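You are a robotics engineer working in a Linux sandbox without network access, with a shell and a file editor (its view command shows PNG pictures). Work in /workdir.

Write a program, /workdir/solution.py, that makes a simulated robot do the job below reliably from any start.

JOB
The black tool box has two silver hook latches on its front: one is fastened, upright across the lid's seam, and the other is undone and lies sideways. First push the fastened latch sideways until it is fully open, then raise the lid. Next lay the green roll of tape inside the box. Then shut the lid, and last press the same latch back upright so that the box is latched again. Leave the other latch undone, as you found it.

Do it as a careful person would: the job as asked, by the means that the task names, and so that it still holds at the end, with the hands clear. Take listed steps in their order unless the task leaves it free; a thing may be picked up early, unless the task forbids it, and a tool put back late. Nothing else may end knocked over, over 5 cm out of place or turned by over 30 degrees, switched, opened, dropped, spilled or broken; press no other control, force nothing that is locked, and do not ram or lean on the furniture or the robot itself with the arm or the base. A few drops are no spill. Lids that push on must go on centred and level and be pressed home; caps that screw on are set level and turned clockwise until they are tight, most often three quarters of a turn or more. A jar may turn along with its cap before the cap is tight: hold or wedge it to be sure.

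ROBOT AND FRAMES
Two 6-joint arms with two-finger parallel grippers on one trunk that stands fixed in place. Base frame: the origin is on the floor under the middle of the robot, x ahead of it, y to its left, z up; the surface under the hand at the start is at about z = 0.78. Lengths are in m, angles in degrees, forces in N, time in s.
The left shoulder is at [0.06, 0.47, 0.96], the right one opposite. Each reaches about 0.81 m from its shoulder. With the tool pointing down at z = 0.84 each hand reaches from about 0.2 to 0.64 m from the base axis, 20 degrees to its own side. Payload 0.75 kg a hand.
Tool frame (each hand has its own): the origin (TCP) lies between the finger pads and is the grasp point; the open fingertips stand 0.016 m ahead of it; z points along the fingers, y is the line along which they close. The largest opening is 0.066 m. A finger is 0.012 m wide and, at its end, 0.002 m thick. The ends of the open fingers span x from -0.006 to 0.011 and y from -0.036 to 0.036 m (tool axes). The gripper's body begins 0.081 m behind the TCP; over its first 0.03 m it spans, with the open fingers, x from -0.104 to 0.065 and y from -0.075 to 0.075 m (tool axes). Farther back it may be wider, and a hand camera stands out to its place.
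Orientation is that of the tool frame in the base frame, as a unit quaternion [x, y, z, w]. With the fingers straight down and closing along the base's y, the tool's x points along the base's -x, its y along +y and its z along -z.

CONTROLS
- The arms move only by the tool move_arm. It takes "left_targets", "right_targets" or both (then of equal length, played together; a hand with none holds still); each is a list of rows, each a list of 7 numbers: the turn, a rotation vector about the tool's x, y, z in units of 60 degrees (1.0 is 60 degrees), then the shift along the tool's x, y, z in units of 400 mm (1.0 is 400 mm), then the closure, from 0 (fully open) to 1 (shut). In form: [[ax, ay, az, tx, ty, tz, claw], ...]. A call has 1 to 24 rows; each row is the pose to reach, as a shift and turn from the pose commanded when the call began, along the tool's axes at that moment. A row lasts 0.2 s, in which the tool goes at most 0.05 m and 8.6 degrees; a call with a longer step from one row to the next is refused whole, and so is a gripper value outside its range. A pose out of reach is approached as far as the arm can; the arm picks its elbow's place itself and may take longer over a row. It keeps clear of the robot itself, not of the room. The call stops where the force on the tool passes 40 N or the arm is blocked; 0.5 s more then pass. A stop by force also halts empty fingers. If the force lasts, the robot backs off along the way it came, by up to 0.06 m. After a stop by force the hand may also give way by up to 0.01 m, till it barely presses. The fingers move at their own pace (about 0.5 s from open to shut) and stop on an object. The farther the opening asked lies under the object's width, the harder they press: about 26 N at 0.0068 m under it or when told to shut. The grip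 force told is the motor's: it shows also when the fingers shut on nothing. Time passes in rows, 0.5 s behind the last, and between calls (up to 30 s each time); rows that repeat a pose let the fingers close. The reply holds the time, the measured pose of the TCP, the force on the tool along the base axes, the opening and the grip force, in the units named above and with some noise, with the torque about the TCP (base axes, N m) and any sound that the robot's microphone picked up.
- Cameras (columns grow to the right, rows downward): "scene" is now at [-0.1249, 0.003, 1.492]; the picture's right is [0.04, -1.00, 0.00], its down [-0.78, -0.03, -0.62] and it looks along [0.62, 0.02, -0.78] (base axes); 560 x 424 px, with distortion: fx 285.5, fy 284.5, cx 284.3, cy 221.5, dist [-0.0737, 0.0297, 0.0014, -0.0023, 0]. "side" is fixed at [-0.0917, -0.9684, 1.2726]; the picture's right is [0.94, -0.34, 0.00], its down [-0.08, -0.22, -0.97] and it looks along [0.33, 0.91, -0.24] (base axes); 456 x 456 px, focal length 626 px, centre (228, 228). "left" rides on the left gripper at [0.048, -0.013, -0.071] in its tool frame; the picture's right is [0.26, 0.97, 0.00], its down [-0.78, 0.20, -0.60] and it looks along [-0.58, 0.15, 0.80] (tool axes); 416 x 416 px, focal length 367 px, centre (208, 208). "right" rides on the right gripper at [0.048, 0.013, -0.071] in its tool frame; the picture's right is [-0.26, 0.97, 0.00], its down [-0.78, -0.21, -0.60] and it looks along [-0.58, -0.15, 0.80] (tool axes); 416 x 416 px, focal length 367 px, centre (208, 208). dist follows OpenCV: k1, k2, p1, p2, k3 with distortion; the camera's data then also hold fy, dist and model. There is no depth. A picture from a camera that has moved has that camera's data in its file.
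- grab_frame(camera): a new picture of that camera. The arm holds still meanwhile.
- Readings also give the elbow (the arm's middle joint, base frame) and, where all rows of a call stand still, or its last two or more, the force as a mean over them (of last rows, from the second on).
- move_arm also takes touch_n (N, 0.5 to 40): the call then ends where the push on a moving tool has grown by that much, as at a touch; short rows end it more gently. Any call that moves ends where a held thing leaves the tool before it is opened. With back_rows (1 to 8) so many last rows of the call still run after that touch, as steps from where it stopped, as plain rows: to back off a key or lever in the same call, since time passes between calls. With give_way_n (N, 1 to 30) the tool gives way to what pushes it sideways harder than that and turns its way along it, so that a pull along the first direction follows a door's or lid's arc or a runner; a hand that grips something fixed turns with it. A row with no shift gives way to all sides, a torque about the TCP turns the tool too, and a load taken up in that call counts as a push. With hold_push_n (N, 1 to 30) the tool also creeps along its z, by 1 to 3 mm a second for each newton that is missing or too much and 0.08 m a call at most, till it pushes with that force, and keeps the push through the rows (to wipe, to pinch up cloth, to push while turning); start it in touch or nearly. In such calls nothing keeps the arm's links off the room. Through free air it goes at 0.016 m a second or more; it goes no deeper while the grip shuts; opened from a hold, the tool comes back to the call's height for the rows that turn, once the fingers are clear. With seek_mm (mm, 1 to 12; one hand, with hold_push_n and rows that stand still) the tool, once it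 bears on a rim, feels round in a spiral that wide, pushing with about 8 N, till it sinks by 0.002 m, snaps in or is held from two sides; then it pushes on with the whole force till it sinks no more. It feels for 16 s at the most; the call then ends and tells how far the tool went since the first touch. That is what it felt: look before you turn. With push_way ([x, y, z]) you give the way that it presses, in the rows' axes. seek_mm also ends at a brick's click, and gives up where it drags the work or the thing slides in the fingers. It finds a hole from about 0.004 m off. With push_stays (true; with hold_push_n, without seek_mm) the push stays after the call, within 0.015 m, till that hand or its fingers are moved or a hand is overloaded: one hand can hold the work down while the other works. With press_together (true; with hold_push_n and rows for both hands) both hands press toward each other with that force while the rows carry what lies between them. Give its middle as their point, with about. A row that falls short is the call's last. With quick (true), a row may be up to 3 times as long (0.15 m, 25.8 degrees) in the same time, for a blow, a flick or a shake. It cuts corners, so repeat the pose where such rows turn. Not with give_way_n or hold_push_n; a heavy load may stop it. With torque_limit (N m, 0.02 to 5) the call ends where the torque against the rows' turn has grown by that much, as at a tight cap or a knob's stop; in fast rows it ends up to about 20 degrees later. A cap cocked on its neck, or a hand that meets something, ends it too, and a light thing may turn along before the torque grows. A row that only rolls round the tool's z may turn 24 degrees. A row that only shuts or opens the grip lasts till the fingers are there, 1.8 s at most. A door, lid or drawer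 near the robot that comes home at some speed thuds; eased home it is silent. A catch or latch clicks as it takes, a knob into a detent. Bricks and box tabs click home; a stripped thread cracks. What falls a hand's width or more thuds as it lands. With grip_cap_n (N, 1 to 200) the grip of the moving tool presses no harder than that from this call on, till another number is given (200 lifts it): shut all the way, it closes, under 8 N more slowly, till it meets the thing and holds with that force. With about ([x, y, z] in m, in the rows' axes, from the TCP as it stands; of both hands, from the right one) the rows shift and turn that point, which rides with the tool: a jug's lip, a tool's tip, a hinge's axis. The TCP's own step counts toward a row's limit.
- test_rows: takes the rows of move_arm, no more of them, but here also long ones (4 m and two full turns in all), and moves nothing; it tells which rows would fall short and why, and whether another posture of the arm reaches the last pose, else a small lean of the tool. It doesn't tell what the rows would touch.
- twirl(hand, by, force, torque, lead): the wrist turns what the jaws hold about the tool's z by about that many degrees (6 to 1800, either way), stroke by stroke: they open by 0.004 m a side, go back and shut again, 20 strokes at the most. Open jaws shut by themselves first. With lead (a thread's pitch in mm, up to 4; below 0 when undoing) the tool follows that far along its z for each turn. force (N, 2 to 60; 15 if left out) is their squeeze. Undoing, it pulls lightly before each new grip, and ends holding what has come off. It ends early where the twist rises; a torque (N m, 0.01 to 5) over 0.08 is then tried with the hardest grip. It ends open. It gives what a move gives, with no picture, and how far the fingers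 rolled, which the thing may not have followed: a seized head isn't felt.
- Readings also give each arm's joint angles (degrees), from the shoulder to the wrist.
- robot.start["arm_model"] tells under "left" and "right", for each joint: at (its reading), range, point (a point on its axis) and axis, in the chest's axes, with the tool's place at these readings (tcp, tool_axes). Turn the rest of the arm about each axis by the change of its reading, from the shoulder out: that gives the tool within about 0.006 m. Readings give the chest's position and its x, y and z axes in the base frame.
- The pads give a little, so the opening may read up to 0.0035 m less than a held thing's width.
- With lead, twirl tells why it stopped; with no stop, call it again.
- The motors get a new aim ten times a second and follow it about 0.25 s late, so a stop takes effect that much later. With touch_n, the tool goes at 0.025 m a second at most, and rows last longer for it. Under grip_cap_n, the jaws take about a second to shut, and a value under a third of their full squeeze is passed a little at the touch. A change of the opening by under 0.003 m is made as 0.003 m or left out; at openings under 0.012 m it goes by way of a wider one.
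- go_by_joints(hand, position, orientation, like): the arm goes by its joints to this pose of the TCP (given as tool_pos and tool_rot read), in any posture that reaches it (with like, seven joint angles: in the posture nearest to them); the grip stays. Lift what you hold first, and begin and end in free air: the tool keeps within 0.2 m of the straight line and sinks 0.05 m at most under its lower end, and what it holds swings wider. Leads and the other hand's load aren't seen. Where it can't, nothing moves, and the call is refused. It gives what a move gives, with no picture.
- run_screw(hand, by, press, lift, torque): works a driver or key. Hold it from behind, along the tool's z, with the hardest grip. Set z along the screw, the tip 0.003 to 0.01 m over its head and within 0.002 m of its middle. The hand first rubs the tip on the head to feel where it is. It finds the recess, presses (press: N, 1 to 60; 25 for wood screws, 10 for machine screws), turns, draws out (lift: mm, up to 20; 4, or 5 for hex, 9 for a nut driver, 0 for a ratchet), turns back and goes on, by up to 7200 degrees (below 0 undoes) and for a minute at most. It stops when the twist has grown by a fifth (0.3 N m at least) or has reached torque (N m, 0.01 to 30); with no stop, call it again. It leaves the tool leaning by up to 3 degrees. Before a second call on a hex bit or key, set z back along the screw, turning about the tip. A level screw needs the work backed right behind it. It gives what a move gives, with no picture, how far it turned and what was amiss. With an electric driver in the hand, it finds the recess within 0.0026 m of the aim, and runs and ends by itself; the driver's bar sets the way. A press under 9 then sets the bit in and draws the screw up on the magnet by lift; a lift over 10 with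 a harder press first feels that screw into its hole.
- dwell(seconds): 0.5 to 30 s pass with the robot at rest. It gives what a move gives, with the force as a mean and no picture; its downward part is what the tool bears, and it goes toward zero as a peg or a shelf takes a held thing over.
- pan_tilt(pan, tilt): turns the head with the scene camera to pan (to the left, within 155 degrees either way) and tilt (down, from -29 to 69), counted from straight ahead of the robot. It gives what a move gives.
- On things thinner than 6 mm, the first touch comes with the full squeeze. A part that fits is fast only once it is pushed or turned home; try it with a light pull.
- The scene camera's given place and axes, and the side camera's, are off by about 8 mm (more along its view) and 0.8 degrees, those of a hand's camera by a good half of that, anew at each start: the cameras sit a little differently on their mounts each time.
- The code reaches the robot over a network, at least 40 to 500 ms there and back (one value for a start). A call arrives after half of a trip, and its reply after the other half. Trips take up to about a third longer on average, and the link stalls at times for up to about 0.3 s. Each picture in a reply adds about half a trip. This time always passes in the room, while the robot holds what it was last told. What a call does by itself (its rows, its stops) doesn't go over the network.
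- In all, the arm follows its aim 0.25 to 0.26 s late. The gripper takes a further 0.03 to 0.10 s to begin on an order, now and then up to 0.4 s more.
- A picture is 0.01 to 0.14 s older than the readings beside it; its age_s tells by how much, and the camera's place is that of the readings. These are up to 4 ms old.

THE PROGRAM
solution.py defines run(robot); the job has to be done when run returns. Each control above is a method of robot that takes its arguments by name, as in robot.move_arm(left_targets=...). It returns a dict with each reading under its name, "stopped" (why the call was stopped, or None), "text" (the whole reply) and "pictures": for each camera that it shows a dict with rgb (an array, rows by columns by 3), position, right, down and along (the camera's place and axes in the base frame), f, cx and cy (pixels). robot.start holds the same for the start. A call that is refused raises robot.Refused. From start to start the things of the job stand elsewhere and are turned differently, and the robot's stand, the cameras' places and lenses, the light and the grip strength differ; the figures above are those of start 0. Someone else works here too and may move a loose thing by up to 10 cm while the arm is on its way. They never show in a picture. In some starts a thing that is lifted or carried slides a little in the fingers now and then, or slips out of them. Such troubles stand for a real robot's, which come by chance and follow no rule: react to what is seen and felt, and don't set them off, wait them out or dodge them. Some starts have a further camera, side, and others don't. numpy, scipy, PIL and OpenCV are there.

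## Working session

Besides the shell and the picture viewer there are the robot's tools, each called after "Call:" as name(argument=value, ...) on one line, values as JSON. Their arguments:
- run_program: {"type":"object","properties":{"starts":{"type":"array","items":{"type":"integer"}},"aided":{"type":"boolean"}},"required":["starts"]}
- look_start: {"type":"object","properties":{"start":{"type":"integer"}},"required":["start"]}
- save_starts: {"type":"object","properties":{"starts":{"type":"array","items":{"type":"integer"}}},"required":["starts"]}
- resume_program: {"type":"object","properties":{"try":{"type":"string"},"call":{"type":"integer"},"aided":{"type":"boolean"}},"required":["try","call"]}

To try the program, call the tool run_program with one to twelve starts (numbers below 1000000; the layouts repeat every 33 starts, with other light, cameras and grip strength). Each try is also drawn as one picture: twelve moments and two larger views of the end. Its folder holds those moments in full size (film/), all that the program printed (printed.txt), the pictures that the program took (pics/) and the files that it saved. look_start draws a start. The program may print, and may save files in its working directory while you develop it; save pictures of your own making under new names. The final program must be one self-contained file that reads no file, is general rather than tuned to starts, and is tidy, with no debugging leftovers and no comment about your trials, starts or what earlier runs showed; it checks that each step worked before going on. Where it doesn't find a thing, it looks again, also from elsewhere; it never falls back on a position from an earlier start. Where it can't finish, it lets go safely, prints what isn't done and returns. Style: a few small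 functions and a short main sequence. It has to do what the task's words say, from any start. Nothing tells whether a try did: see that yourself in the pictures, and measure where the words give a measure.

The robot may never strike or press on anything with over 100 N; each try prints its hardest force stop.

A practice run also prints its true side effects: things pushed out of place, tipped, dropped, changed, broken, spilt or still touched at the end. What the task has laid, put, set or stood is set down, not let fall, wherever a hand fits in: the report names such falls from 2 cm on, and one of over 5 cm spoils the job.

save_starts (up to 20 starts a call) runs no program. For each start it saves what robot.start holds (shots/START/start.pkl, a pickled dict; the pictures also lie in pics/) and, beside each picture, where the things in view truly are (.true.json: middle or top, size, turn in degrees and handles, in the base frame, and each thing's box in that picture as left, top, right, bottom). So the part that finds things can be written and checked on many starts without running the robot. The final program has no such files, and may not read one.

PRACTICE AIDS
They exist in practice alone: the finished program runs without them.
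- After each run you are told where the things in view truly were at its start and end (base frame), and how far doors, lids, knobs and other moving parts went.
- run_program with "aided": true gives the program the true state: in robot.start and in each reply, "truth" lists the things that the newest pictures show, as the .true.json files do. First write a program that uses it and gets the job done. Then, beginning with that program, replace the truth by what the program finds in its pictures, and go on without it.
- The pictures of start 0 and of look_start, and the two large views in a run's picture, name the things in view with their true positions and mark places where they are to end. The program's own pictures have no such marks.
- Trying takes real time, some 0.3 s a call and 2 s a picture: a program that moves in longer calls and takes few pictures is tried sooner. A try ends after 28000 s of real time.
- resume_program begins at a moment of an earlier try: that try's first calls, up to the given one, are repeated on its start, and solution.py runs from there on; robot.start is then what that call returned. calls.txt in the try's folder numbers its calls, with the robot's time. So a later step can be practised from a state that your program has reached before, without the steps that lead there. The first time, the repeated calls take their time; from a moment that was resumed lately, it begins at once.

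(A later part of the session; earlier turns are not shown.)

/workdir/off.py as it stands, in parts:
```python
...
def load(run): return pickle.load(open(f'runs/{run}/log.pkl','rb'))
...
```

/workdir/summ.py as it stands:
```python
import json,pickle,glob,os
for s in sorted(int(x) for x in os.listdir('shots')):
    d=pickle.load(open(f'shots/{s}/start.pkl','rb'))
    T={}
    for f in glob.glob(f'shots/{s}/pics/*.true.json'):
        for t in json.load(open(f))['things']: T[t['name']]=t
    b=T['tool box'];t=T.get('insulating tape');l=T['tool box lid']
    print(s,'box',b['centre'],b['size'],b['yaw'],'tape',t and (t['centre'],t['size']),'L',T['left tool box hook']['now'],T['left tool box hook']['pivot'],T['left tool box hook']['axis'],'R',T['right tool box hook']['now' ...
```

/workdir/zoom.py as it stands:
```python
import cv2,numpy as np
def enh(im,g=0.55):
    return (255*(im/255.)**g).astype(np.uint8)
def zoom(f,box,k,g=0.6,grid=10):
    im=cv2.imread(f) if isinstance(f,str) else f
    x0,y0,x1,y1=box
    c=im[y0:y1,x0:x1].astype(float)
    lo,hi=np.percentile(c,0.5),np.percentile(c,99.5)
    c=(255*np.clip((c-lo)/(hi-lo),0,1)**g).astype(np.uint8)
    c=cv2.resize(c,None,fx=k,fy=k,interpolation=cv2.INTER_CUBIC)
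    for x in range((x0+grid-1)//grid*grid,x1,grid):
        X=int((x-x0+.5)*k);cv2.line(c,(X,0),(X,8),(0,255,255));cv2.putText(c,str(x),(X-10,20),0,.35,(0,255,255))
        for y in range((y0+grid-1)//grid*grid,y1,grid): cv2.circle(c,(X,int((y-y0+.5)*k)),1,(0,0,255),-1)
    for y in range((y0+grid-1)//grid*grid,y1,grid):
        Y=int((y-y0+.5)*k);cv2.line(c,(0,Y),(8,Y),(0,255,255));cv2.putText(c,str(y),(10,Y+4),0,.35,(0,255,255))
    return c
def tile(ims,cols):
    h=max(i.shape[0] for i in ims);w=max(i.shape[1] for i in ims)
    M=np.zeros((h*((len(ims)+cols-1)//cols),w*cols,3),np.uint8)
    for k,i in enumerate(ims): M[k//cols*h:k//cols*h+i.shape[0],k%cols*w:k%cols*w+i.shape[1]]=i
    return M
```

```bash
cd /workdir && cat x3.py; echo ------; cat x4.py; echo -----; cat t3.py; echo ----; cat off.py; echo ---; cat sheet.py
```

```text
def heading(hand, point):
    return np.degrees(np.arctan2(*(point[:2] - hand.points[0, :2])[::-1]))

def run(robot):
    world = World(robot); left, right = world.hands['left'], world.hands['right']
    for h in (left, right):
        m, h.mount = calibrate(h, robot.start['pictures'][h.side]); print('cal', m)
    right.follow(tool([0.25, -0.33, 1.08])); left.follow(tool([0.25, 0.36, 1.12]))
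    robot.pan_tilt(pan=5, tilt=52)
    world.look('scene')
    TIP = np.array([-0.0035, 0.0335, 0.0193])
    def at(off, a, b, pitch=45, yaw=-10, roll=0):
        return world.box() @ tool(PIVOTS[0] + [0.004 - off / 1000, a / 1000, b / 1000], pitch, yaw, roll, at=TIP)
    def where():
        p = (apply(inv(world.box()) @ left.frame, TIP) - PIVOTS[0]) * 1000
        return 'tip %s lag %s F %s %s' % (np.array([4 - p[0], p[1], p[2]]), gap(left.aim, left.reading)[:3] * 1000, left.force, tru())
    def look():
        world.loosen([0, 1, 2], [.002, .003, .01]); world.expect(4, TRUTH['right tool box hook']['now'], 3); world.look('left'); print('      ', where())
    left.follow(tool([0.15, 0.2, 1.1], 20), at(160, 60, 110, 20, 0)); world.look('left')
    spot = apply(world.box(), [0.02, -0.16, 0.9595]); yaw = heading(right, spot)
    END = [0.0088, 0, 0.016]
    right.follow(tool(spot + [0, -0.04, 0.1], 20, yaw, at=END)); world.look('right')
    right.settle(tool(spot + [0, 0, 0.03], 30, yaw, at=END)); world.look('right')
    right.set_opening(0)
    right.follow(tool(spot + [0, 0, -0.002], 30, yaw, at=END), pace=0.005)
    def rw(): print('right', (apply(right.frame, END) - spot) * 1000, np.degrees(right.lead()), right.force, tru())
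    rw()
    r = robot.move_arm(right_targets=[[0] * 6 + [1]] * 20, hold_push_n=12, push_way=(right.aim[:3, :3].T @ [0, 0, -1]).tolist(), push_stays=True); right.read(r); rw()
    left.settle(at(65, 20, 50)); look()
    left.settle(at(25, 10, 45)); look()
    left.settle(at(13.5, 4, 44.5)); look()
    for th in range(0, 111, 10):
        a, b = (turn('x', th) @ [0, -8, 38])[1:]
        left.follow(at(np.interp(th, [15, 45], [13.5, 9]), a, b + 6.5), pace=0.005); print(th, round(a), round(b+6.5), where())
        if th % 30 == 0: look()
    left.settle(at(50, -35, 10)); look()
    TIP[1] *= -1
    left.settle(at(35, -38, -28, 60, 5)); look()
    left.settle(at(8, -38, -33, 60, 5)); look()
    for th in range(100, -11, -10):
        a, b = (turn('x', th) @ [0, -12, 38])[1:]
        left.follow(at(8, a, b - 13 * np.sin(np.radians(th)), 60, 5), pace=0.005); print(th, round(a), round(b), where())
        if th % 30 == 0: look()
    left.settle(at(50, -25, 40, 60, 5)); look()
    right.read(robot.last); rw()
------

def heading(hand, point):
    return np.degrees(np.arctan2(*(point[:2] - hand.points[0, :2])[::-1]))

def run(robot):
    world = World(robot); left, right = world.hands['left'], world.hands['right']
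    for h in (left, right):
        m, h.mount = calibrate(h, robot.start['pictures'][h.side]); print('cal', m)
    right.follow(tool([0.25, -0.33, 1.08])); left.follow(tool([0.25, 0.36, 1.12]))
    robot.pan_tilt(pan=5, tilt=52)
    world.look('scene')
    TIP = np.array([-0.0009, 0.0335, 0.016])
    def at(off, a, b, pitch=45, yaw=-10, roll=0):
        return world.box() @ tool(PIVOTS[0] + [0.004 - off / 1000, a / 1000, b / 1000], pitch, yaw, roll, at=TIP)
    def look():
        world.loosen([0, 1, 2], [.002, .003, .01]); world.expect(4, TRUTH['right tool box hook']['now'], 3); world.look('left')
    left.follow(tool([0.15, 0.2, 1.1], 20), at(160, 60, 110, 20, 0)); world.look('left')
    spot = apply(world.box(), [0.02, -0.16, 0.9595]); yaw = heading(right, spot)
    END = [0.009, 0, 0.016]
    right.follow(tool(spot + [0, -0.04, 0.1], 20, yaw, at=END)); world.look('right')
    right.set_opening(0)
    right.follow(tool(spot + [0, 0, -0.002], 30, yaw, at=END), pace=0.01)
    right.play([right.aim] * 16, hold_push_n=12, push_way=(right.aim[:3, :3].T @ [0, 0, -1]).tolist(), push_stays=True)
    print('right', (apply(right.frame, END) - spot) * 1000, np.degrees(right.lead()), right.force)
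    left.settle(at(40, 10, 45)); look()
    left.settle(at(13.5, 4, 44.5)); look()
    path = []
    for th in range(0, 101, 10):
        a, b = (turn('x', th) @ [0, -8, 38])[1:]
        path.append(at(np.interp(th, [15, 45], [13.5, 9]), a, b + 6.5))
    left.follow(*path, pace=0.005); print(tru())
    left.follow(at(12, -35, 15), at(50, -35, 20)); look()
    right.follow(nudge(right.frame, np.r_[0, 0, 0.12, 0, 0, 0])); print(np.degrees(right.lead()))
    right.follow(tool([0.25, -0.33, 1.08])); print(np.degrees(right.lead()))
    checkpoint(world, 'open')
    lid_test(world)

def lid_test(world):
    left = world.hands['left']; robot = world.robot
    def lip(lid, under, out, pitch=75):
        return world.box() @ tool(apply(lid_frame(lid), [-0.104 - out, 0, 0.909 - under]), pitch, -15, at=[-0.0009, 0, 0.016])
    left.settle(lip(0, 0.0, 0.05, 65)); world.look('left')
    left.set_opening(0.02)
    left.settle(lip(0, 0.016, 0.03)); world.look('left')
    left.settle(lip(0, 0.016, 0.006))
    for lid in (2, 5, 10, 15, 25, 20, 15, 25, 35, 45, 55, 60, 65, 70, 75, 80, 85, 90, 95, 100):
        left.follow(lip(lid, np.interp(lid, [0, 40], [0.008, 0]), 0.006), pace=0.008); print(lid, gap(left.aim, left.reading)[:3] * 1000, left.force, tru())
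        if lid in (10, 45, 65): world.expect(3, TRUTH['tool box lid']['now'], 2); world.look('left')
    left.follow(lip(45, 0.03, 0.03, 45))
    left.set_opening(0.066)
    world.expect(3, TRUTH['tool box lid']['now'], 2); world.look('left')
    left.follow(tool([0.22, 0.36, 1.15]))
    world.look('scene')
    checkpoint(world, 'raised')
-----
exec(open('off.py').read())
import json,time
def ring_scores(view, camera, level, solids):
    step=0.002
    grid = np.stack(np.meshgrid(np.arange(0.15, 0.7, step), np.arange(-0.48, 0.45, step), [level], indexing="ij"), -1)[:, :, 0]
    seen = apply(inv(camera), grid)
    pixels = view.pixels(seen)
    shown = view.shows(pixels) & (seen[..., 2] > 0.03)
    r, g, b = np.moveaxis(view.log[view.cells(pixels)], -1, 0)
    green = np.clip(np.minimum(g - r, g - b) / 0.1 - 0.2, 0, 1)
    radius = np.hypot(*np.mgrid[-25:26, -25:26]) * step
    def share(inner, outer, blind):
        kernel = ((radius >= inner) & (radius < outer)).astype(float)
        return cv2.filter2D(np.where(shown, green, blind), -1, kernel / kernel.sum())
    score = share(0.021, 0.029, 0.3) - share(0, 0.013, 0.2) - share(0.035, 0.048, 0.1)
    return grid,score,green
if __name__=='__main__':
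  ims=[]
  for s in range(40):
    S=pickle.load(open(f'shots/{s}/start.pkl','rb'));T={t['name']:t for t in json.load(open(f'shots/{s}/pics/000_scene.true.json'))['things']}.get('insulating tape')
    v=View(S['pictures']['scene']);t=time.time();grid,sc,gr=ring_scores(v,v.frame,.799,[]);i=np.unravel_index(sc.argmax(),sc.shape)
    far=norm(grid[...,:2]-T['centre'][:2],axis=2)>.05
    print(s,(grid[i][:2]-T['centre'][:2])*1000,sc.max().round(2),'other',sc[far].max().round(2),round(time.time()-t,2))
    ims.append(crop(v,v.pixels(apply(inv(v.frame),T['centre'])),25,4,g=1))
  cv2.imwrite('v/a.png',tile(ims,8))
----
import pickle,sys
exec(open('src/a_base.py').read());exec(open('src/b_robot.py').read())
from zoom import tile
np.set_printoptions(precision=1,suppress=True,linewidth=190)
class Fake:
    def __init__(s,start): s.start=start
    def grab_frame(s,camera): return {'pictures':{camera:s.pic}}
def load(run): return pickle.load(open(f'runs/{run}/log.pkl','rb'))
def restore(D,e,after=False):
    r=Fake(D['start']);w=World(r);w.state=e['state'].copy();w.cov=e['cov'].copy();r.pic=e['picture']
    for k,h in w.hands.items():
        h.joints,h.mount,h.width=e['hands'][k]['joints'],e['hands'][k]['mount'],e['hands'][k]['width']
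    v=w.snap(e['camera'])
    if after: w.state=e.get('after',e['state']).copy()
    for k,h in w.hands.items(): h.errors=w.state[w.ERRORS[k]]
    return w,v
def entry(D,n): return [e for e in D['log'] if e['n']==n][0]
def crop(v,c,r,k,pts=(),g=.6):
    im=v.rgb[...,::-1];x0,y0=int(c[0]-r),int(c[1]-r)
    a=cv2.getRectSubPix(np.ascontiguousarray(im),(2*r,2*r),(x0+r-.5,y0+r-.5)).astype(float);lo,hi=np.percentile(a,[.5,97])
    a=cv2.resize((255*np.clip((a-lo)/(hi-lo),0,1)**g).astype(np.uint8),None,fx=k,fy=k,interpolation=cv2.INTER_CUBIC)
    for P,col in pts:
        for u,w in P: cv2.circle(a,(int((u-x0+.5)*k),int((w-y0+.5)*k)),1,col,-1)
    return a
---
import sys,glob,cv2
from zoom import tile
run=sys.argv[1];fs=sorted(glob.glob(f'runs/{run}/fit_*.jpg'))
ns=[int(a) for a in sys.argv[3:]]
if ns: fs=[f for f in fs if int(f[-7:-4]) in ns]
cols=int(sys.argv[2]);ims=[]
for f in fs:
    im=cv2.imread(f);k=1600/cols/im.shape[1];im=cv2.resize(im,None,fx=k,fy=k,interpolation=cv2.INTER_AREA);cv2.putText(im,f[-7:-4],(5,20),0,.7,(0,0,255),2);ims.append(im)
cv2.imwrite('v/a.png',tile(ims,cols))
```

View /workdir/start0/pics/000_scene.png

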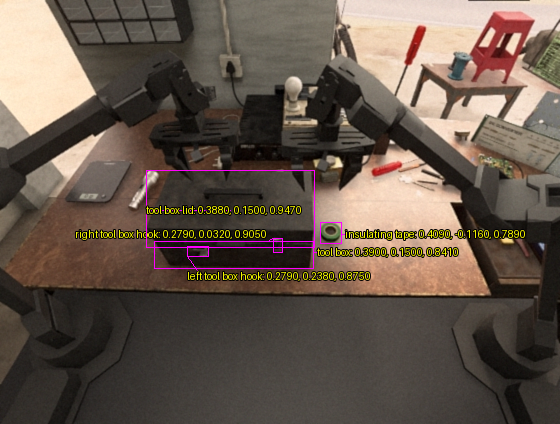

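View /workdir/start0/pics/000_side.png

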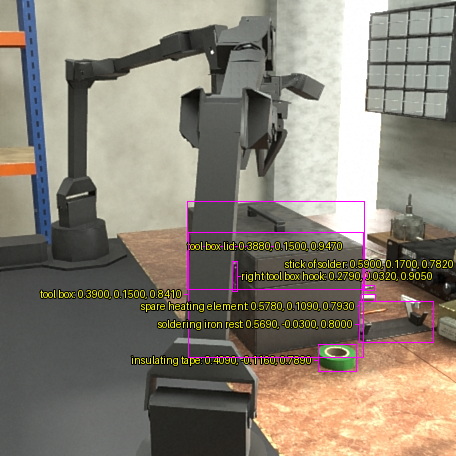

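```bash
cd /workdir && python3 summ.py | head -50; cat shots/0/pics/000_scene.true.json | head -c 4000; ls runs runs/010_start0; cat kin.py
```

```text
0 box [0.39, 0.15, 0.841] [0.4, 0.208, 0.123] -90.0 tape ([0.409, -0.116, 0.789], [0.062, 0.062, 0.019]) L 90.0 [0.282, 0.262, 0.881] [1.0, 0.0, 0.0] R 0.0 [0.282, 0.038, 0.881] [0.496, 0.15, 0.904] [0.0, 105.0] ['scene', 'right', 'left', 'side'] [2.1, 51.5] [-0.0, -0.0, 0.9601]
1 box [0.39, 0.1, 0.841] [0.4, 0.208, 0.123] -90.0 tape ([0.293, -0.311, 0.789], [0.062, 0.062, 0.019]) L 90.0 [0.282, 0.212, 0.881] [1.0, 0.0, 0.0] R 0.0 [0.282, -0.012, 0.881] [0.496, 0.1, 0.904] [0.0, 105.0] ['scene', 'right', 'left', 'side'] [10.8, 47.0] [-0.0001, -0.0, 0.9599]
2 box [0.39, 0.15, 0.841] [0.4, 0.208, 0.123] -90.0 tape ([0.331, -0.115, 0.789], [0.062, 0.062, 0.019]) L 90.0 [0.282, 0.262, 0.881] [1.0, 0.0, 0.0] R 0.0 [0.282, 0.038, 0.881] [0.496, 0.15, 0.904] [0.0, 105.0] ['scene', 'right', 'left', 'side'] [5.3, 50.8] [-0.0001, 0.0001, 0.96]
3 box [0.334, 0.165, 0.841] [0.4, 0.208, 0.123] -99.0 tape ([0.283, -0.157, 0.789], [0.062, 0.062, 0.019]) L 90.0 [0.245, 0.292, 0.881] [0.99, -0.16, 0.0] R 0.0 [0.21, 0.071, 0.881] [0.439, 0.148, 0.904] [0.0, 105.0] ['scene', 'right', 'left', 'side'] [2.2, 57.6] [0.0001, 0.0001, 0.9599]
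4 box [0.39, 0.15, 0.841] [0.4, 0.208, 0.123] -90.0 tape ([0.263, -0.229, 0.789], [0.062, 0.062, 0.019]) L 90.0 [0.282, 0.262, 0.881] [1.0, 0.0, 0.0] R 0.0 [0.282, 0.038, 0.881] [0.496, 0.15, 0.904] [0.0, 105.0] ['scene', 'right', 'left', 'side'] [-2.0, 55.5] [-0.0001, 0.0, 0.96]
5 box [0.314, 0.116, 0.841] [0.4, 0.208, 0.123] -86.0 tape ([0.363, -0.242, 0.789], [0.062, 0.062, 0.019]) L 90.0 [0.198, 0.22, 0.881] [1.0, 0.07, 0.0] R 0.0 [0.214, -0.003, 0.881] [0.42, 0.124, 0.904] [0.0, 105.0] ['scene', 'right', 'left', 'side'] [12.5, 48.8] [-0.0002, 0.0, 0.96]
6 box [0.39, 0.1, 0.841] [0.4, 0.208, 0.123] -90.0 tape ([0.306, -0.148, 0.789], [0.062, 0.062, 0.019]) L 90.0 [0.282, 0.212, 0.881] [1.0, 0.0, 0.0] R 0.0 [0.282, -0.012, 0.881] [0.496, 0.1, 0.904] [0.0, 105.0] ['scene', 'right', 'left', 'side'] [-2.2, 53.8] [-0.0, -0.0, 0.96]
7 box [0.39, 0.15, 0.841] [0.4, 0.208, 0.123] -90.0 tape ([0.364, -0.265, 0.789], [0.062, 0.062, 0.019]) L 90.0 [0.282, 0.262, 0.881] [1.0, 0.0, 0.0] R 0.0 [0.282, 0.038, 0.881] [0.496, 0.15, 0.904] [0.0, 105.0] ['scene', 'right', 'left', 'side'] [15.7, 57.8] [0.0, 0.0001, 0.96]
8 box [0.342, 0.208, 0.841] [0.4, 0.208, 0.123] -85.0 tape ([0.279, -0.27, 0.789], [0.062, 0.062, 0.019]) L 90.0 [0.224, 0.31, 0.881] [1.0, 0.09, 0.0] R 0.0 [0.245, 0.087, 0.881] [0.448, 0.218, 0.904] [0.0, 105.0] ['scene', 'right', 'left', 'side'] [12.1, 43.5] [-0.0, -0.0, 0.96]
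9 box [0.39, 0.15, 0.841] [0.4, 0.208, 0.123] -90.0 tape ([0.388, -0.162, 0.789], [0.062, 0.062, 0.019]) L 90.0 [0.282, 0.262, 0.881] [1.0, 0.0, 0.0] R 0.0 [0.282, 0.038, 0.881] [0.496, 0.15, 0.904] [0.0, 105.0] ['scene', 'right', 'left', 'side'] [14.8, 54.8] [-0.0, 0.0, 0.9601]
10 box [0.44, 0.15, 0.841] [0.4, 0.208, 0.123] -90.0 tape ([0.469, -0.216, 0.789], [0.062, 0.062, 0.019]) L 90.0 [0.332, 0.262, 0.881] [1.0, 0.0, 0.0] R 0.0 [0.332, 0.038, 0.881] [0.546, 0.15, 0.904] [0.0, 105.0] ['scene', 'right', 'left', 'side'] [16.6, 41.7] [0.0001, 0.0001, 0.9599]
11 box [0.39, 0.15, 0.841] [0.4, 0.208, 0.123] -90.0 tape ([0.302, -0.137, 0.789], [0.062, 0.062, 0.019]) L 90.0 [0.282, 0.262, 0.881] [1.0, 0.0, 0.0] R 0.0 [0.282, 0.038, 0.881] [0.496, 0.15, 0.904] [0.0, 105.0] ['scene', 'right', 'left', 'side'] [25.6, 59.8] [0.0001, -0.0001, 0.9602]
12 box [0.348, 0.137, 0.841] [0.4, 0.208, 0.123] -91.0 tape ([0.265, -0.307, 0.789], [0.062, 0.062, 0.019]) L 90.0 [0.242, 0.25, 0.881] [1.0, -0.01, 0.0] R 0.0 [0.238, 0.027, 0.881] [0.454, 0.136, 0.904] [0.0, 105.0] ['scene', 'right', 'left', 'side'] [-4.3, 54.0] [-0.0001, 0.0002, 0.9602]
13 box [0.387, 0.221, 0.841] [0.4, 0.208, 0.123] -97.0 tape ([0.459, -0.141, 0.789], [0.062, 0.062, 0.019]) L 90.0 [0.293, 0.345, 0.881] [0.99, -0.12, 0.0] R 0.0 [0.266, 0.123, 0.881] [0.492, 0.208, 0.904] [0.0, 105.0] ['scene', 'right', 'left', 'side'] [16.2, 41.6] [0.0002, 0.0, 0.96]
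14 box [0.39, 0.15, 0.841] [0.4, 0.208, 0.123] -90.0 tape ([0.306, -0.137, 0.789], [0.062, 0.062, 0.019]) L 90.0 [0.282, 0.262, 0.881] [1.0, 0.0, 0.0] R 0.0 [0.282, 0.038, 0.881] [0.496, 0.15, 0.904] [0.0, 105.0] ['scene', 'right', 'left', 'side'] [11.0, 50.8] [-0.0002, 0.0001, 0.9601]
15 box [0.353, 0.13, 0.841] [0.4, 0.208, 0.123] -88.0 tape ([0.474, -0.167, 0.789], [0.062, 0.062, 0.019]) L 90.0 [0.242, 0.239, 0.881] [1.0, 0.03, 0.0] R 0.0 [0.249, 0.015, 0.881] [0.459, 0.133, 0.904] [0.0, 105.0] ['scene', 'right', 'left', 'side'] [4.7, 51.0] [0.0001, -0.0002, 0.9599]
16 box [0.39, 0.15, 0.841] [0.4, 0.208, 0.123] -90.0 tape ([0.4, -0.124, 0.789], [0.062, 0.062, 0.019]) L 90.0 [0.282, 0.262, 0.881] [1.0, 0.0, 0.0] R 0.0 [0.282, 0.038, 0.881] [0.496, 0.15, 0.904] [0.0, 105.0] ['scene', 'right', 'left', 'side'] [23.0, 43.8] [0.0001, 0.0, 0.96]
17 box [0.335, 0.138, 0.841] [0.4, 0.208, 0.123] -83.0 tape ([0.282, -0.212, 0.789], [0.062, 0.062, 0.019]) L 90.0 [0.215, 0.237, 0.881] [0.99, 0.11, 0.0] R 0.0 [0.24, 0.014, 0.881] [0.44, 0.15, 0.904] [0.0, 105.0] ['scene', 'right', 'left', 'side'] [11.9, 55.7] [-0.0001, 0.0001, 0.9601]
18 box [0.375, 0.063, 0.841] [0.4, 0.208, 0.123] -90.0 tape ([0.41, -0.29, 0.789], [0.062, 0.062, 0.019]) L 90.0 [0.267, 0.175, 0.881] [1.0, 0.0, 0.0] R 0.0 [0.267, -0.049, 0.881] [0.481, 0.063, 0.904] [0.0, 105.0] ['scene', 'right', 'left', 'side'] [-10.3, 41.7] [-0.0, 0.0, 0.96]
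19 box [0.345, 0.06, 0.841] [0.4, 0.208, 0.123] -98.0 tape ([0.377, -0.223, 0.789], [0.062, 0.062, 0.019]) L 90.0 [0.254, 0.186, 0.881] [0.99, -0.14, 0.0] R 0.0 [0.222, -0.035, 0.881] [0.45, 0.045, 0.904] [0.0, 105.0] ['scene', 'right', 'left', 'side'] [18.6, 55.8] [0.0001, -0.0002, 0.9601]
20 box [0.39, 0.1, 0.841] [0.4, 0.208, 0.123] -90.0 tape ([0.284, -0.278, 0.789], [0.062, 0.062, 0.019]) L 90.0 [0.282, 0.212, 0.881] [1.0, 0.0, 0.0] R 0.0 [0.282, -0.012, 0.881] [0.496, 0.1, 0.904] [0.0, 105.0] ['scene', 'right', 'left', 'side'] [-1.6, 54.3] [0.0001, -0.0, 0.96]
21 box [0.327, 0.156, 0.841] [0.4, 0.208, 0.123] -92.0 tape ([0.455, -0.256, 0.789], [0.062, 0.062, 0.019]) L 90.0 [0.223, 0.271, 0.881] [1.0, -0.03, 0.0] R 0.0 [0.216, 0.047, 0.881] [0.433, 0.153, 0.904] [0.0, 105.0] ['scene', 'right', 'left', 'side'] [13.5, 45.1] [-0.0001, -0.0001, 0.96]
22 box [0.339, 0.224, 0.841] [0.4, 0.208, 0.123] -85.0 tape ([0.255, -0.066, 0.789], [0.062, 0.062, 0.019]) L 90.0 [0.222, 0.327, 0.881] [1.0, 0.08, 0.0] R 0.0 [0.241, 0.103, 0.881] [0.445, 0.233, 0.904] [0.0, 105.0] ['scene', 'right', 'left', 'side'] [10.4, 51.3] [0.0001, 0.0001, 0.96]
23 box [0.39, 0.1, 0.841] [0.4, 0.208, 0.123] -90.0 tape ([0.363, -0.25, 0.789], [0.062, 0.062, 0.019]) L 90.0 [0.282, 0.212, 0.881] [1.0, 0.0, 0.0] R 0.0 [0.282, -0.012, 0.881] [0.496, 0.1, 0.904] [0.0, 105.0] ['scene', 'right', 'left', 'side'] [-6.8, 41.2] [0.0002, 0.0, 0.96]
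24 box [0.39, 0.15, 0.841] [0.4, 0.208, 0.123] -90.0 tape ([0.351, -0.177, 0.789], [0.062, 0.062, 0.019]) L 90.0 [0.282, 0.262, 0.881] [1.0, 0.0, 0.0] R 0.0 [0.282, 0.038, 0.881] [0.496, 0.15, 0.904] [0.0, 105.0] ['scene', 'right', 'left', 'side'] [2.4, 47.5] [0.0, -0.0002, 0.96]
25 box [0.37, 0.143, 0.841] [0.4, 0.208, 0.123] -75.0 tape ([0.413, -0.298, 0.789], [0.062, 0.062, 0.019]) L 90.0 [0.237, 0.224, 0.881] [0.97, 0.25, 0.0] R 0.0 [0.293, 0.008, 0.881] [0.473, 0.17, 0.904] [0.0, 105.0] ['scene', 'right', 'left', 'side'] [14.3, 42.4] [-0.0, -0.0, 0.9598]
26 box [0.44, 0.15, 0.841] [0.4, 0.208, 0.123] -90.0 tape ([0.423, -0.126, 0.789], [0.062, 0.062, 0.019]) L 90.0 [0.332, 0.262, 0.881] [1.0, 0.0, 0.0] R 0.0 [0.332, 0.038, 0.881] [0.546, 0.15, 0.904] [0.0, 105.0] ['scene', 'right', 'left', 'side'] [10.6, 51.6] [-0.0001, 0.0002, 0.96]
27 box [0.36, 0.129, 0.841] [0.4, 0.208, 0.123] -92.0 tape ([0.254, -0.239, 0.789], [0.062, 0.062, 0.019]) L 90.0 [0.256, 0.244, 0.881] [1.0, -0.03, 0.0] R 0.0 [0.248, 0.021, 0.881] [0.466, 0.125, 0.904] [0.0, 105.0] ['scene', 'right', 'left', 'side'] [7.7, 43.5] [0.0001, 0.0, 0.96]
28 box [0.375, 0.141, 0.841] [0.4, 0.208, 0.123] -80.0 tape ([0.468, -0.243, 0.789], [0.062, 0.062, 0.019]) L 90.0 [0.249, 0.232, 0.881] [0.98, 0.18, 0.0] R 0.0 [0.288, 0.012, 0.881] [0.479, 0.159, 0.904] [0.0, 105.0] ['scene', 'right', 'left', 'side'] [7.5, 49.5] [0.0001, 0.0001, 0.9601]
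29 box [0.346, 0.106, 0.841] [0.4, 0.208, 0.123] -94.0 tape ([0.499, -0.183, 0.789], [0.062, 0.062, 0.019]) L 90.0 [0.245, 0.225, 0.881] [1.0, -0.06, 0.0] R 0.0 [0.231, 0.001, 0.881] [0.452, 0.099, 0.904] [0.0, 105.0] ['scene', 'right', 'left', 'side'] [19.4, 54.2] [-0.0, -0.0, 0.9601]
30 box [0.39, 0.15, 0.841] [0.4, 0.208, 0.123] -90.0 tape ([0.265, -0.217, 0.789], [0.062, 0.062, 0.019]) L 90.0 [0.282, 0.262, 0.881] [1.0, 0.0, 0.0] R 0.0 [0.282, 0.038, 0.881] [0.496, 0.15, 0.904] [0.0, 105.0] ['scene', 'right', 'left', 'side'] [7.9, 47.7] [0.0002, -0.0, 0.96]
31 box [0.39, 0.15, 0.841] [0.4, 0.208, 0.123] -90.0 tape ([0.299, -0.203, 0.789], [0.062, 0.062, 0.019]) L 90.0 [0.282, 0.262, 0.881] [1.0, 0.0, 0.0] R 0.0 [0.282, 0.038, 0.881] [0.496, 0.15, 0.904] [0.0, 105.0] ['scene', 'right', 'left', 'side'] [15.9, 55.9] [0.0002, 0.0001, 0.96]
32 box [0.32, 0.186, 0.841] [0.4, 0.208, 0.123] -83.0 tape ([0.343, -0.085, 0.789], [0.062, 0.062, 0.019]) L 90.0 [0.199, 0.283, 0.881] [0.99, 0.13, 0.0] R 0.0 [0.227, 0.061, 0.881] [0.425, 0.199, 0.904] [0.0, 105.0] ['scene', 'right', 'left', 'side'] [14.6, 57.9] [-0.0001, 0.0, 0.9599]
33 box [0.39, 0.15, 0.841] [0.4, 0.208, 0.123] -90.0 tape ([0.409, -0.116, 0.789], [0.062, 0.062, 0.019]) L 90.0 [0.282, 0.262, 0.881] [1.0, 0.0, 0.0] R 0.0 [0.282, 0.038, 0.881] [0.496, 0.15, 0.904] [0.0, 105.0] ['scene', 'right', 'left', 'side'] [13.6, 42.4] [0.0, -0.0, 0.96]
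34 box [0.39, 0.1, 0.841] [0.4, 0.208, 0.123] -90.0 tape ([0.293, -0.311, 0.789], [0.062, 0.062, 0.019]) L 90.0 [0.282, 0.212, 0.881] [1.0, 0.0, 0.0] R 0.0 [0.282, -0.012, 0.881] [0.496, 0.1, 0.904] [0.0, 105.0] ['scene', 'right', 'left', 'side'] [2.5, 48.3] [0.0001, -0.0002, 0.96]
35 box [0.39, 0.15, 0.841] [0.4, 0.208, 0.123] -90.0 tape ([0.331, -0.115, 0.789], [0.062, 0.062, 0.019]) L 90.0 [0.282, 0.262, 0.881] [1.0, 0.0, 0.0] R 0.0 [0.282, 0.038, 0.881] [0.496, 0.15, 0.904] [0.0, 105.0] ['scene', 'right', 'left', 'side'] [-0.8, 49.5] [-0.0, 0.0001, 0.96]
36 box [0.334, 0.165, 0.841] [0.4, 0.208, 0.123] -99.0 tape ([0.283, -0.157, 0.789], [0.062, 0.062, 0.019]) L 90.0 [0.245, 0.293, 0.881] [0.99, -0.16, 0.0] R 0.0 [0.21, 0.071, 0.881] [0.439, 0.148, 0.904] [0.0, 105.0] ['scene', 'right', 'left', 'side'] [21.5, 54.1] [-0.0001, -0.0001, 0.9602]
37 box [0.39, 0.15, 0.841] [0.4, 0.208, 0.123] -90.0 tape ([0.263, -0.229, 0.789], [0.062, 0.062, 0.019]) L 90.0 [0.282, 0.262, 0.881] [1.0, 0.0, 0.0] R 0.0 [0.282, 0.038, 0.881] [0.496, 0.15, 0.904] [0.0, 105.0] ['scene', 'right', 'left', 'side'] [1.9, 51.8] [0.0001, -0.0001, 0.9602]
38 box [0.314, 0.116, 0.841] [0.4, 0.208, 0.123] -86.0 tape ([0.363, -0.242, 0.789], [0.062, 0.062, 0.019]) L 90.0 [0.198, 0.22, 0.881] [1.0, 0.07, 0.0] R 0.0 [0.214, -0.003, 0.881] [0.42, 0.123, 0.904] [0.0, 105.0] ['scene', 'right', 'left', 'side'] [8.7, 57.9] [0.0001, 0.0001, 0.9602]
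39 box [0.39, 0.1, 0.841] [0.4, 0.208, 0.123] -90.0 tape ([0.306, -0.148, 0.789], [0.062, 0.062, 0.019]) L 90.0 [0.282, 0.212, 0.881] [1.0, 0.0, 0.0] R 0.0 [0.282, -0.012, 0.881] [0.496, 0.1, 0.904] [0.0, 105.0] ['scene', 'right', 'left', 'side'] [15.3, 54.3] [0.0, -0.0001, 0.9601]
{"time_s": 0.0, "things": [{"name": "right tool box hook", "centre": [0.279, 0.032, 0.905], "moves": "turns", "axis": [1.0, 0.0, 0.0], "pivot": [0.282, 0.038, 0.881], "now": 0.0, "shut_open": [0.0, 90.0], "box": [273, 238, 282, 252]}, {"name": "tool box lid", "centre": [0.388, 0.15, 0.947], "moves": "turns", "axis": [0.0, 1.0, 0.0], "pivot": [0.496, 0.15, 0.904], "now": -0.0, "shut_open": [0.0, 105.0], "box": [146, 170, 314, 247]}, {"name": "insulating tape", "centre": [0.409, -0.116, 0.789], "size": [0.062, 0.062, 0.019], "yaw": -10.0, "tilt": 0, "foot_top_z": [0.78, 0.799], "box": [320, 222, 341, 243]}, {"name": "left tool box hook", "centre": [0.279, 0.238, 0.875], "moves": "turns", "axis": [1.0, 0.0, 0.0], "pivot": [0.282, 0.262, 0.881], "now": 90.0, "shut_open": [0.0, 90.0], "box": [187, 246, 208, 256]}, {"name": "tool box", "centre": [0.39, 0.15, 0.841], "size": [0.4, 0.208, 0.123], "yaw": -90.0, "tilt": 0, "foot_top_z": [0.78, 0.903], "box": [154, 241, 313, 268]}, {"name": "spare heating element", "centre": [0.578, 0.109, 0.793], "size": [0.036, 0.036, 0.093], "yaw": 60.0, "tilt": 97, "foot_top_z": [0.766, 0.82]}, {"name": "steel parts dish", "centre": [0.57, 0.28, 0.801], "size": [0.15, 0.146, 0.042], "yaw": -90.0, "tilt": 0, "foot_top_z": [0.78, 0.822]}, {"name": "stick of solder", "centre": [0.59, 0.17, 0.782], "size": [0.008, 0.16, 0.005], "yaw": -84.0, "tilt": 0, "foot_top_z": [0.78, 0.785]}, {"name": "soldering iron rest", "centre": [0.569, -0.03, 0.8], "size": [0.07, 0.15, 0.039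], "yaw": -90.0, "tilt": 0, "foot_top_z": [0.78, 0.819]}]}runs:
003_start1
004_start0
004_start10
004_start13
004_start18
004_start19
004_start22
004_start25
004_start3
004_start32
004_start5
004_start7
004_start8
005_start0
006_start0
007_start0
008_start0
009_start0
010_start0

runs/010_start0:
calls.txt
check.pkl
film
film.png
fit_004.jpg
fit_006.jpg
fit_008.jpg
fit_016.jpg
fit_021.jpg
fit_024.jpg
fit_029.jpg
fit_033.jpg
fit_038.jpg
fit_046.jpg
fit_050.jpg
fit_060.jpg
fit_062.jpg
log.pkl
pics
printed.txt
solution.py
import numpy as np, pickle
from scipy.spatial.transform import Rotation as Rot
from scipy.optimize import least_squares
D=pickle.load(open('/workdir/shots/0/start.pkl','rb'))
AM=D['arm_model']; CH=np.array([0,0,0.96])
def fk(side,q,pts=False):
    m=AM[side]; R=np.eye(3); t=np.zeros(3); P=[]
    for i in range(7):
        a=np.array(m['axis'][i]); p=np.array(m['point'][i])
        P.append(R@p+t+CH)
        if not a.any(): continue
        r=Rot.from_rotvec(a/np.linalg.norm(a)*np.radians(q[i]-m['at'][i])).as_matrix()
        t=t+R@(p-r@p); R=R@r
    pos=R@np.array(m['tcp'])+t+CH; Rt=R@np.array(m['tool_axes']).T
    return (pos,Rt,P) if pts else (pos,Rt)
def ik(side,pos,R,q0=None):
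    m=AM[side]; q0=np.array(m['at'] if q0 is None else q0,float); idx=[0,1,3,4,5,6]
    lo=np.array([m['range'][i][0] for i in idx]);hi=np.array([m['range'][i][1] for i in idx])
    def f(x):
        q=np.zeros(7);q[idx]=x;p,r=fk(side,q)
        return np.r_[(p-pos)*1000,Rot.from_matrix(R.T@r).as_rotvec()*200]
    s=least_squares(f,np.clip(q0[idx],lo+.01,hi-.01),bounds=(lo,hi))
    q=np.zeros(7);q[idx]=s.x
    return q,np.linalg.norm(s.fun)
def tool(pitch,yaw=0,roll=0):
    """pitch: 0 = down, 90 = forward"""
    R0=np.array([[-1,0,0],[0,1,0],[0,0,-1.]])
    return Rot.from_euler('z',yaw,degrees=True).as_matrix()@Rot.from_euler('y',-pitch,degrees=True).as_matrix()@R0@Rot.from_euler('z',roll,degrees=True).as_matrix()
if __name__=='__main__':
    np.set_printoptions(precision=3,suppress=True,linewidth=150)
    for s in ('left','right'):
        print(fk(s,np.zeros(7),True))
    for side in ('right','left'):
      for p in ([0.2,0.0,0.93],[0.28,0.04,0.93],[0.32,0.04,0.93],[0.23,0.12,0.93],[0.25,-0.05,0.93]):
        q=None
        for pitch in (0,30,45,60,90):
            q,e=ik(side,np.array(p),tool(pitch),q); print(side,p,pitch,q.round(0),round(e,1))
```

```bash
cd /workdir && python3 - <<'E'
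import pickle,numpy as np
np.set_printoptions(precision=3,suppress=True,linewidth=150)
D=pickle.load(open('shots/0/start.pkl','rb'))
for s in ('left','right'):
    for k,v in D['arm_model'][s].items(): print(s,k,np.array(v).tolist())
print(D.keys())
E
cat runs/010_start0/printed.txt | cut -c1-220 | head -60
```

```text
left at [49.94, 6.97, 0.0, 69.9, 0.02, 103.72, 49.88]
left range [[-175.0, 175.0], [-104.0, 70.0], [0.0, 0.0], [2.0, 178.0], [-175.0, 175.0], [-105.0, 126.0], [-175.0, 175.0]]
left point [[0.06, 0.47, -0.048], [0.06, 0.47, 0.0], [0.06, 0.47, 0.0], [0.1215, 0.3969, 0.2906], [0.2468, 0.2478, 0.336], [0.3095, 0.1733, 0.3587], [0.3088, 0.1741, 0.254]]
left axis [[0.0, 0.0, -1.0], [0.7654, 0.6436, 0.0], [0.0, 0.0, 0.0], [0.7654, 0.6436, 0.0], [-0.6267, 0.7454, -0.2272], [0.7655, 0.6435, -0.0004], [0.0069, -0.0076, 0.9999]]
left slides [False, False, False, False, False, False, False]
left tcp [0.3082, 0.1748, 0.159]
left tool_axes [[-1.0, 0.0004, 0.0061], [0.0004, 1.0, 0.0076], [-0.0061, 0.0076, -1.0]]
right at [61.41, 29.37, 0.0, 35.95, 0.02, 115.44, 61.27]
right range [[-175.0, 175.0], [-104.0, 70.0], [0.0, 0.0], [2.0, 178.0], [-175.0, 175.0], [-105.0, 126.0], [-175.0, 175.0]]
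right point [[0.06, -0.47, -0.0481], [0.06, -0.47, 0.0], [0.06, -0.47, 0.0], [0.1552, -0.2952, 0.2322], [0.2422, -0.1357, 0.3158], [0.2857, -0.0559, 0.3575], [0.285, -0.0571, 0.2528]]
right axis [[0.0, 0.0, 1.0], [-0.8781, 0.4785, 0.0], [0.0, 0.0, 0.0], [-0.8781, 0.4785, 0.0], [0.4348, 0.7979, 0.4175], [-0.8781, 0.4784, 0.0003], [-0.0066, -0.0116, -0.9999]]
right slides [False, False, False, False, False, False, False]
right tcp [0.2844, -0.0582, 0.1578]
right tool_axes [[-1.0, -0.0018, 0.0059], [-0.0019, 0.9999, -0.0116], [-0.0058, -0.0116, -0.9999]]
dict_keys(['stopped', 'text', 'time', 'left_tool_pos', 'left_tool_rot', 'left_wrist_force', 'left_wrist_torque', 'left_grip_width', 'left_grasp_force', 'left_joint angles', 'left_elbow', 'right_tool_pos', 'right_tool_rot', 'right_wrist_force', 'right_wrist_torque', 'right_grip_width', 'right_grasp_force', 'right_joint angles', 'right_elbow', 'chest position', 'chest axes', 'head pan, tilt', 'pictures', 'arm_model'])
cal 1.0
cal 1.0
  look 4 scene match 0.91 shift  [-0.  0.] [375.7 151.2   1.3] T h 0.0 l -0.0 b [0.39, 0.15] -90.0
  look 6 left match 0.92 shift [-22.7 -14.3  -1.2] [0. 0.] [386.2 152.4   0.9] T h 0.0 l -0.0 b [0.39, 0.15] -90.0
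  look 8 right match 0.92 shift [-0.5 10.2 -1.1] [0. 0.] [383.9 148.1   0.1] T h 0.0 l -0.0 b [0.39, 0.15] -90.0
right [ 1.7  3.3 -2.2] [ 0.3  1.4 -1.2 -0.3  1.9  0.5] [ 3.4  3.5 17.7]
  look 16 left match 0.89 shift [-2.   4.   0.5] [ 0.  -0.1] [387.9 145.4  -0. ] T h 0.0 l -0.0 b [0.39, 0.15] -90.0
  look 21 left match 0.90 shift [ 0.5 -0.2  0.1] [ 0.  -0.1] [388.4 145.8  -0.3] T h 0.0 l -0.0 b [0.39, 0.15] -90.0
T h 90.0 l -0.0 b [0.39, 0.15] -90.0
  look 24 left match 0.92 shift [ 0.8 -0.9 -0.1] [ 0.  89.9] [388.1 146.4  -0.4] T h 90.0 l -0.0 b [0.39, 0.15] -90.0
[ 0.4  1.  -5.9 -0.6  4.3  0.2]
[ 0.8  1.  -4.1 -0.6  3.4  1.2]
CHECKPOINT open 26
  look 29 left match 0.81 shift [-3.3  0.8 -0.8] [ 0.  89.9] [392. 144.  -1.] T h 90.0 l -0.0 b [0.39, 0.15] -90.0
  look 33 left match 0.76 shift [-0.   0.2  0.2] [ 0.  89.9] [392.  144.2  -1.1] T h 90.0 l -0.0 b [0.39, 0.15] -90.0
2 [-0.4 -1.3  8. ] [ -1.   -2.9 -15.4] T h 90.0 l 2.0 b [0.39, 0.15] -90.0
5 [-0.3 -0.9  7.1] [-0.1  0.4 -7.7] T h 90.0 l 5.5 b [0.39, 0.15] -90.0
10 [ 0.8 -1.5  8. ] [ -1.1  -0.4 -14.6] T h 90.0 l 10.3 b [0.39, 0.15] -90.0
  look 38 left match 0.89 shift [-2.9 -1.9 -0.2] [10.2 89.9] [391.8 144.4  -1.1] T h 90.0 l 10.3 b [0.39, 0.15] -90.0
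15 [3.2 0.1 8.5] [ -3.5  -2.5 -12.7] T h 90.0 l 15.4 b [0.39, 0.15] -90.0
25 [2.5 1.4 9. ] [ -3.8  -3.7 -12.4] T h 90.0 l 25.9 b [0.391, 0.15] -90.0
20 [ 1.   1.8 -3.6] [ 0.2 -3.5  5.4] T h 90.0 l 20.6 b [0.391, 0.15] -90.0
15 [ 0.9  1.8 -2.6] [-2.3 -0.9  5.4] T h 90.0 l 15.6 b [0.391, 0.15] -90.0
25 [ 0.8 -0.3 11. ] [ -1.3  -1.7 -13.3] T h 90.0 l 25.9 b [0.391, 0.15] -90.0
35 [ 1.7 -0.2 11.7] [ -1.4  -1.  -10.9] T h 90.0 l 35.8 b [0.391, 0.15] -90.0
45 [ 0.8  0.6 10.8] [ -2.7  -2.6 -10.2] T h 90.0 l 46.7 b [0.391, 0.15] -90.0
  look 46 left match 0.81 shift [ 0.4 -0.8  0.1] [45.1 89.9] [391.7 144.4  -1. ] T h 90.0 l 46.8 b [0.391, 0.15] -90.0
55 [ 0.   0.7 10.8] [-2.7 -0.8 -9.1] T h 90.0 l 56.6 b [0.391, 0.15] -90.0
60 [ 2.6 -1.8 -2.9] [-8.5  9.3 -2.7] T h 90.0 l 61.3 b [0.391, 0.15] -90.0
65 [ 3.1 -2.9 -1.8] [-9.6  9.1 -1.8] T h 90.0 l 66.2 b [0.391, 0.15] -90.0
  look 50 left match 0.59 shift [1.3 2.4 1.9] [66.8 89.9] [392.1 144.1  -1.1] T h 90.0 l 66.2 b [0.391, 0.15] -90.0
70 [ 2.9 -2.5 -1.9] [-8.2  9.4 -2.7] T h 90.0 l 74.8 b [0.391, 0.15] -90.0
75 [ 2.8 -3.  -1.6] [-9.2  9.4 -4. ] T h 90.0 l 105.0 b [0.391, 0.15] -90.0
80 [ 2.1 -2.9 -1.6] [-10.2   8.9  -3.5] T h 90.0 l 105.0 b [0.391, 0.15] -90.0
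85 [ 2.2 -2.7 -0.2] [-10.4   9.2  -3.7] T h 90.0 l 105.0 b [0.391, 0.15] -90.0
90 [ 3.  -2.8 -1.5] [-9.6  9.6 -3.6] T h 90.0 l 105.0 b [0.391, 0.15] -90.0
95 [ 3.4 -2.5 -1.1] [-10.1   7.1  -1. ] T h 90.0 l 105.0 b [0.391, 0.15] -90.0
100 [ 3.  -2.5 -0.7] [-11.4   8.9  -2.2] T h 90.0 l 105.0 b [0.391, 0.15] -90.0
  look 60 left match 0.89 shift [ 0.9 -0.2  1.9] [104.7  89.9] [392.3 144.1  -1.2] T h 90.0 l 105.0 b [0.391, 0.15] -90.0
  look 62 scene match 0.92 shift  [104.6  89.9] [392.5 144.7  -1.1] T h 90.0 l 105.0 b [0.391, 0.15] -90.0
CHECKPOINT raised 62
```

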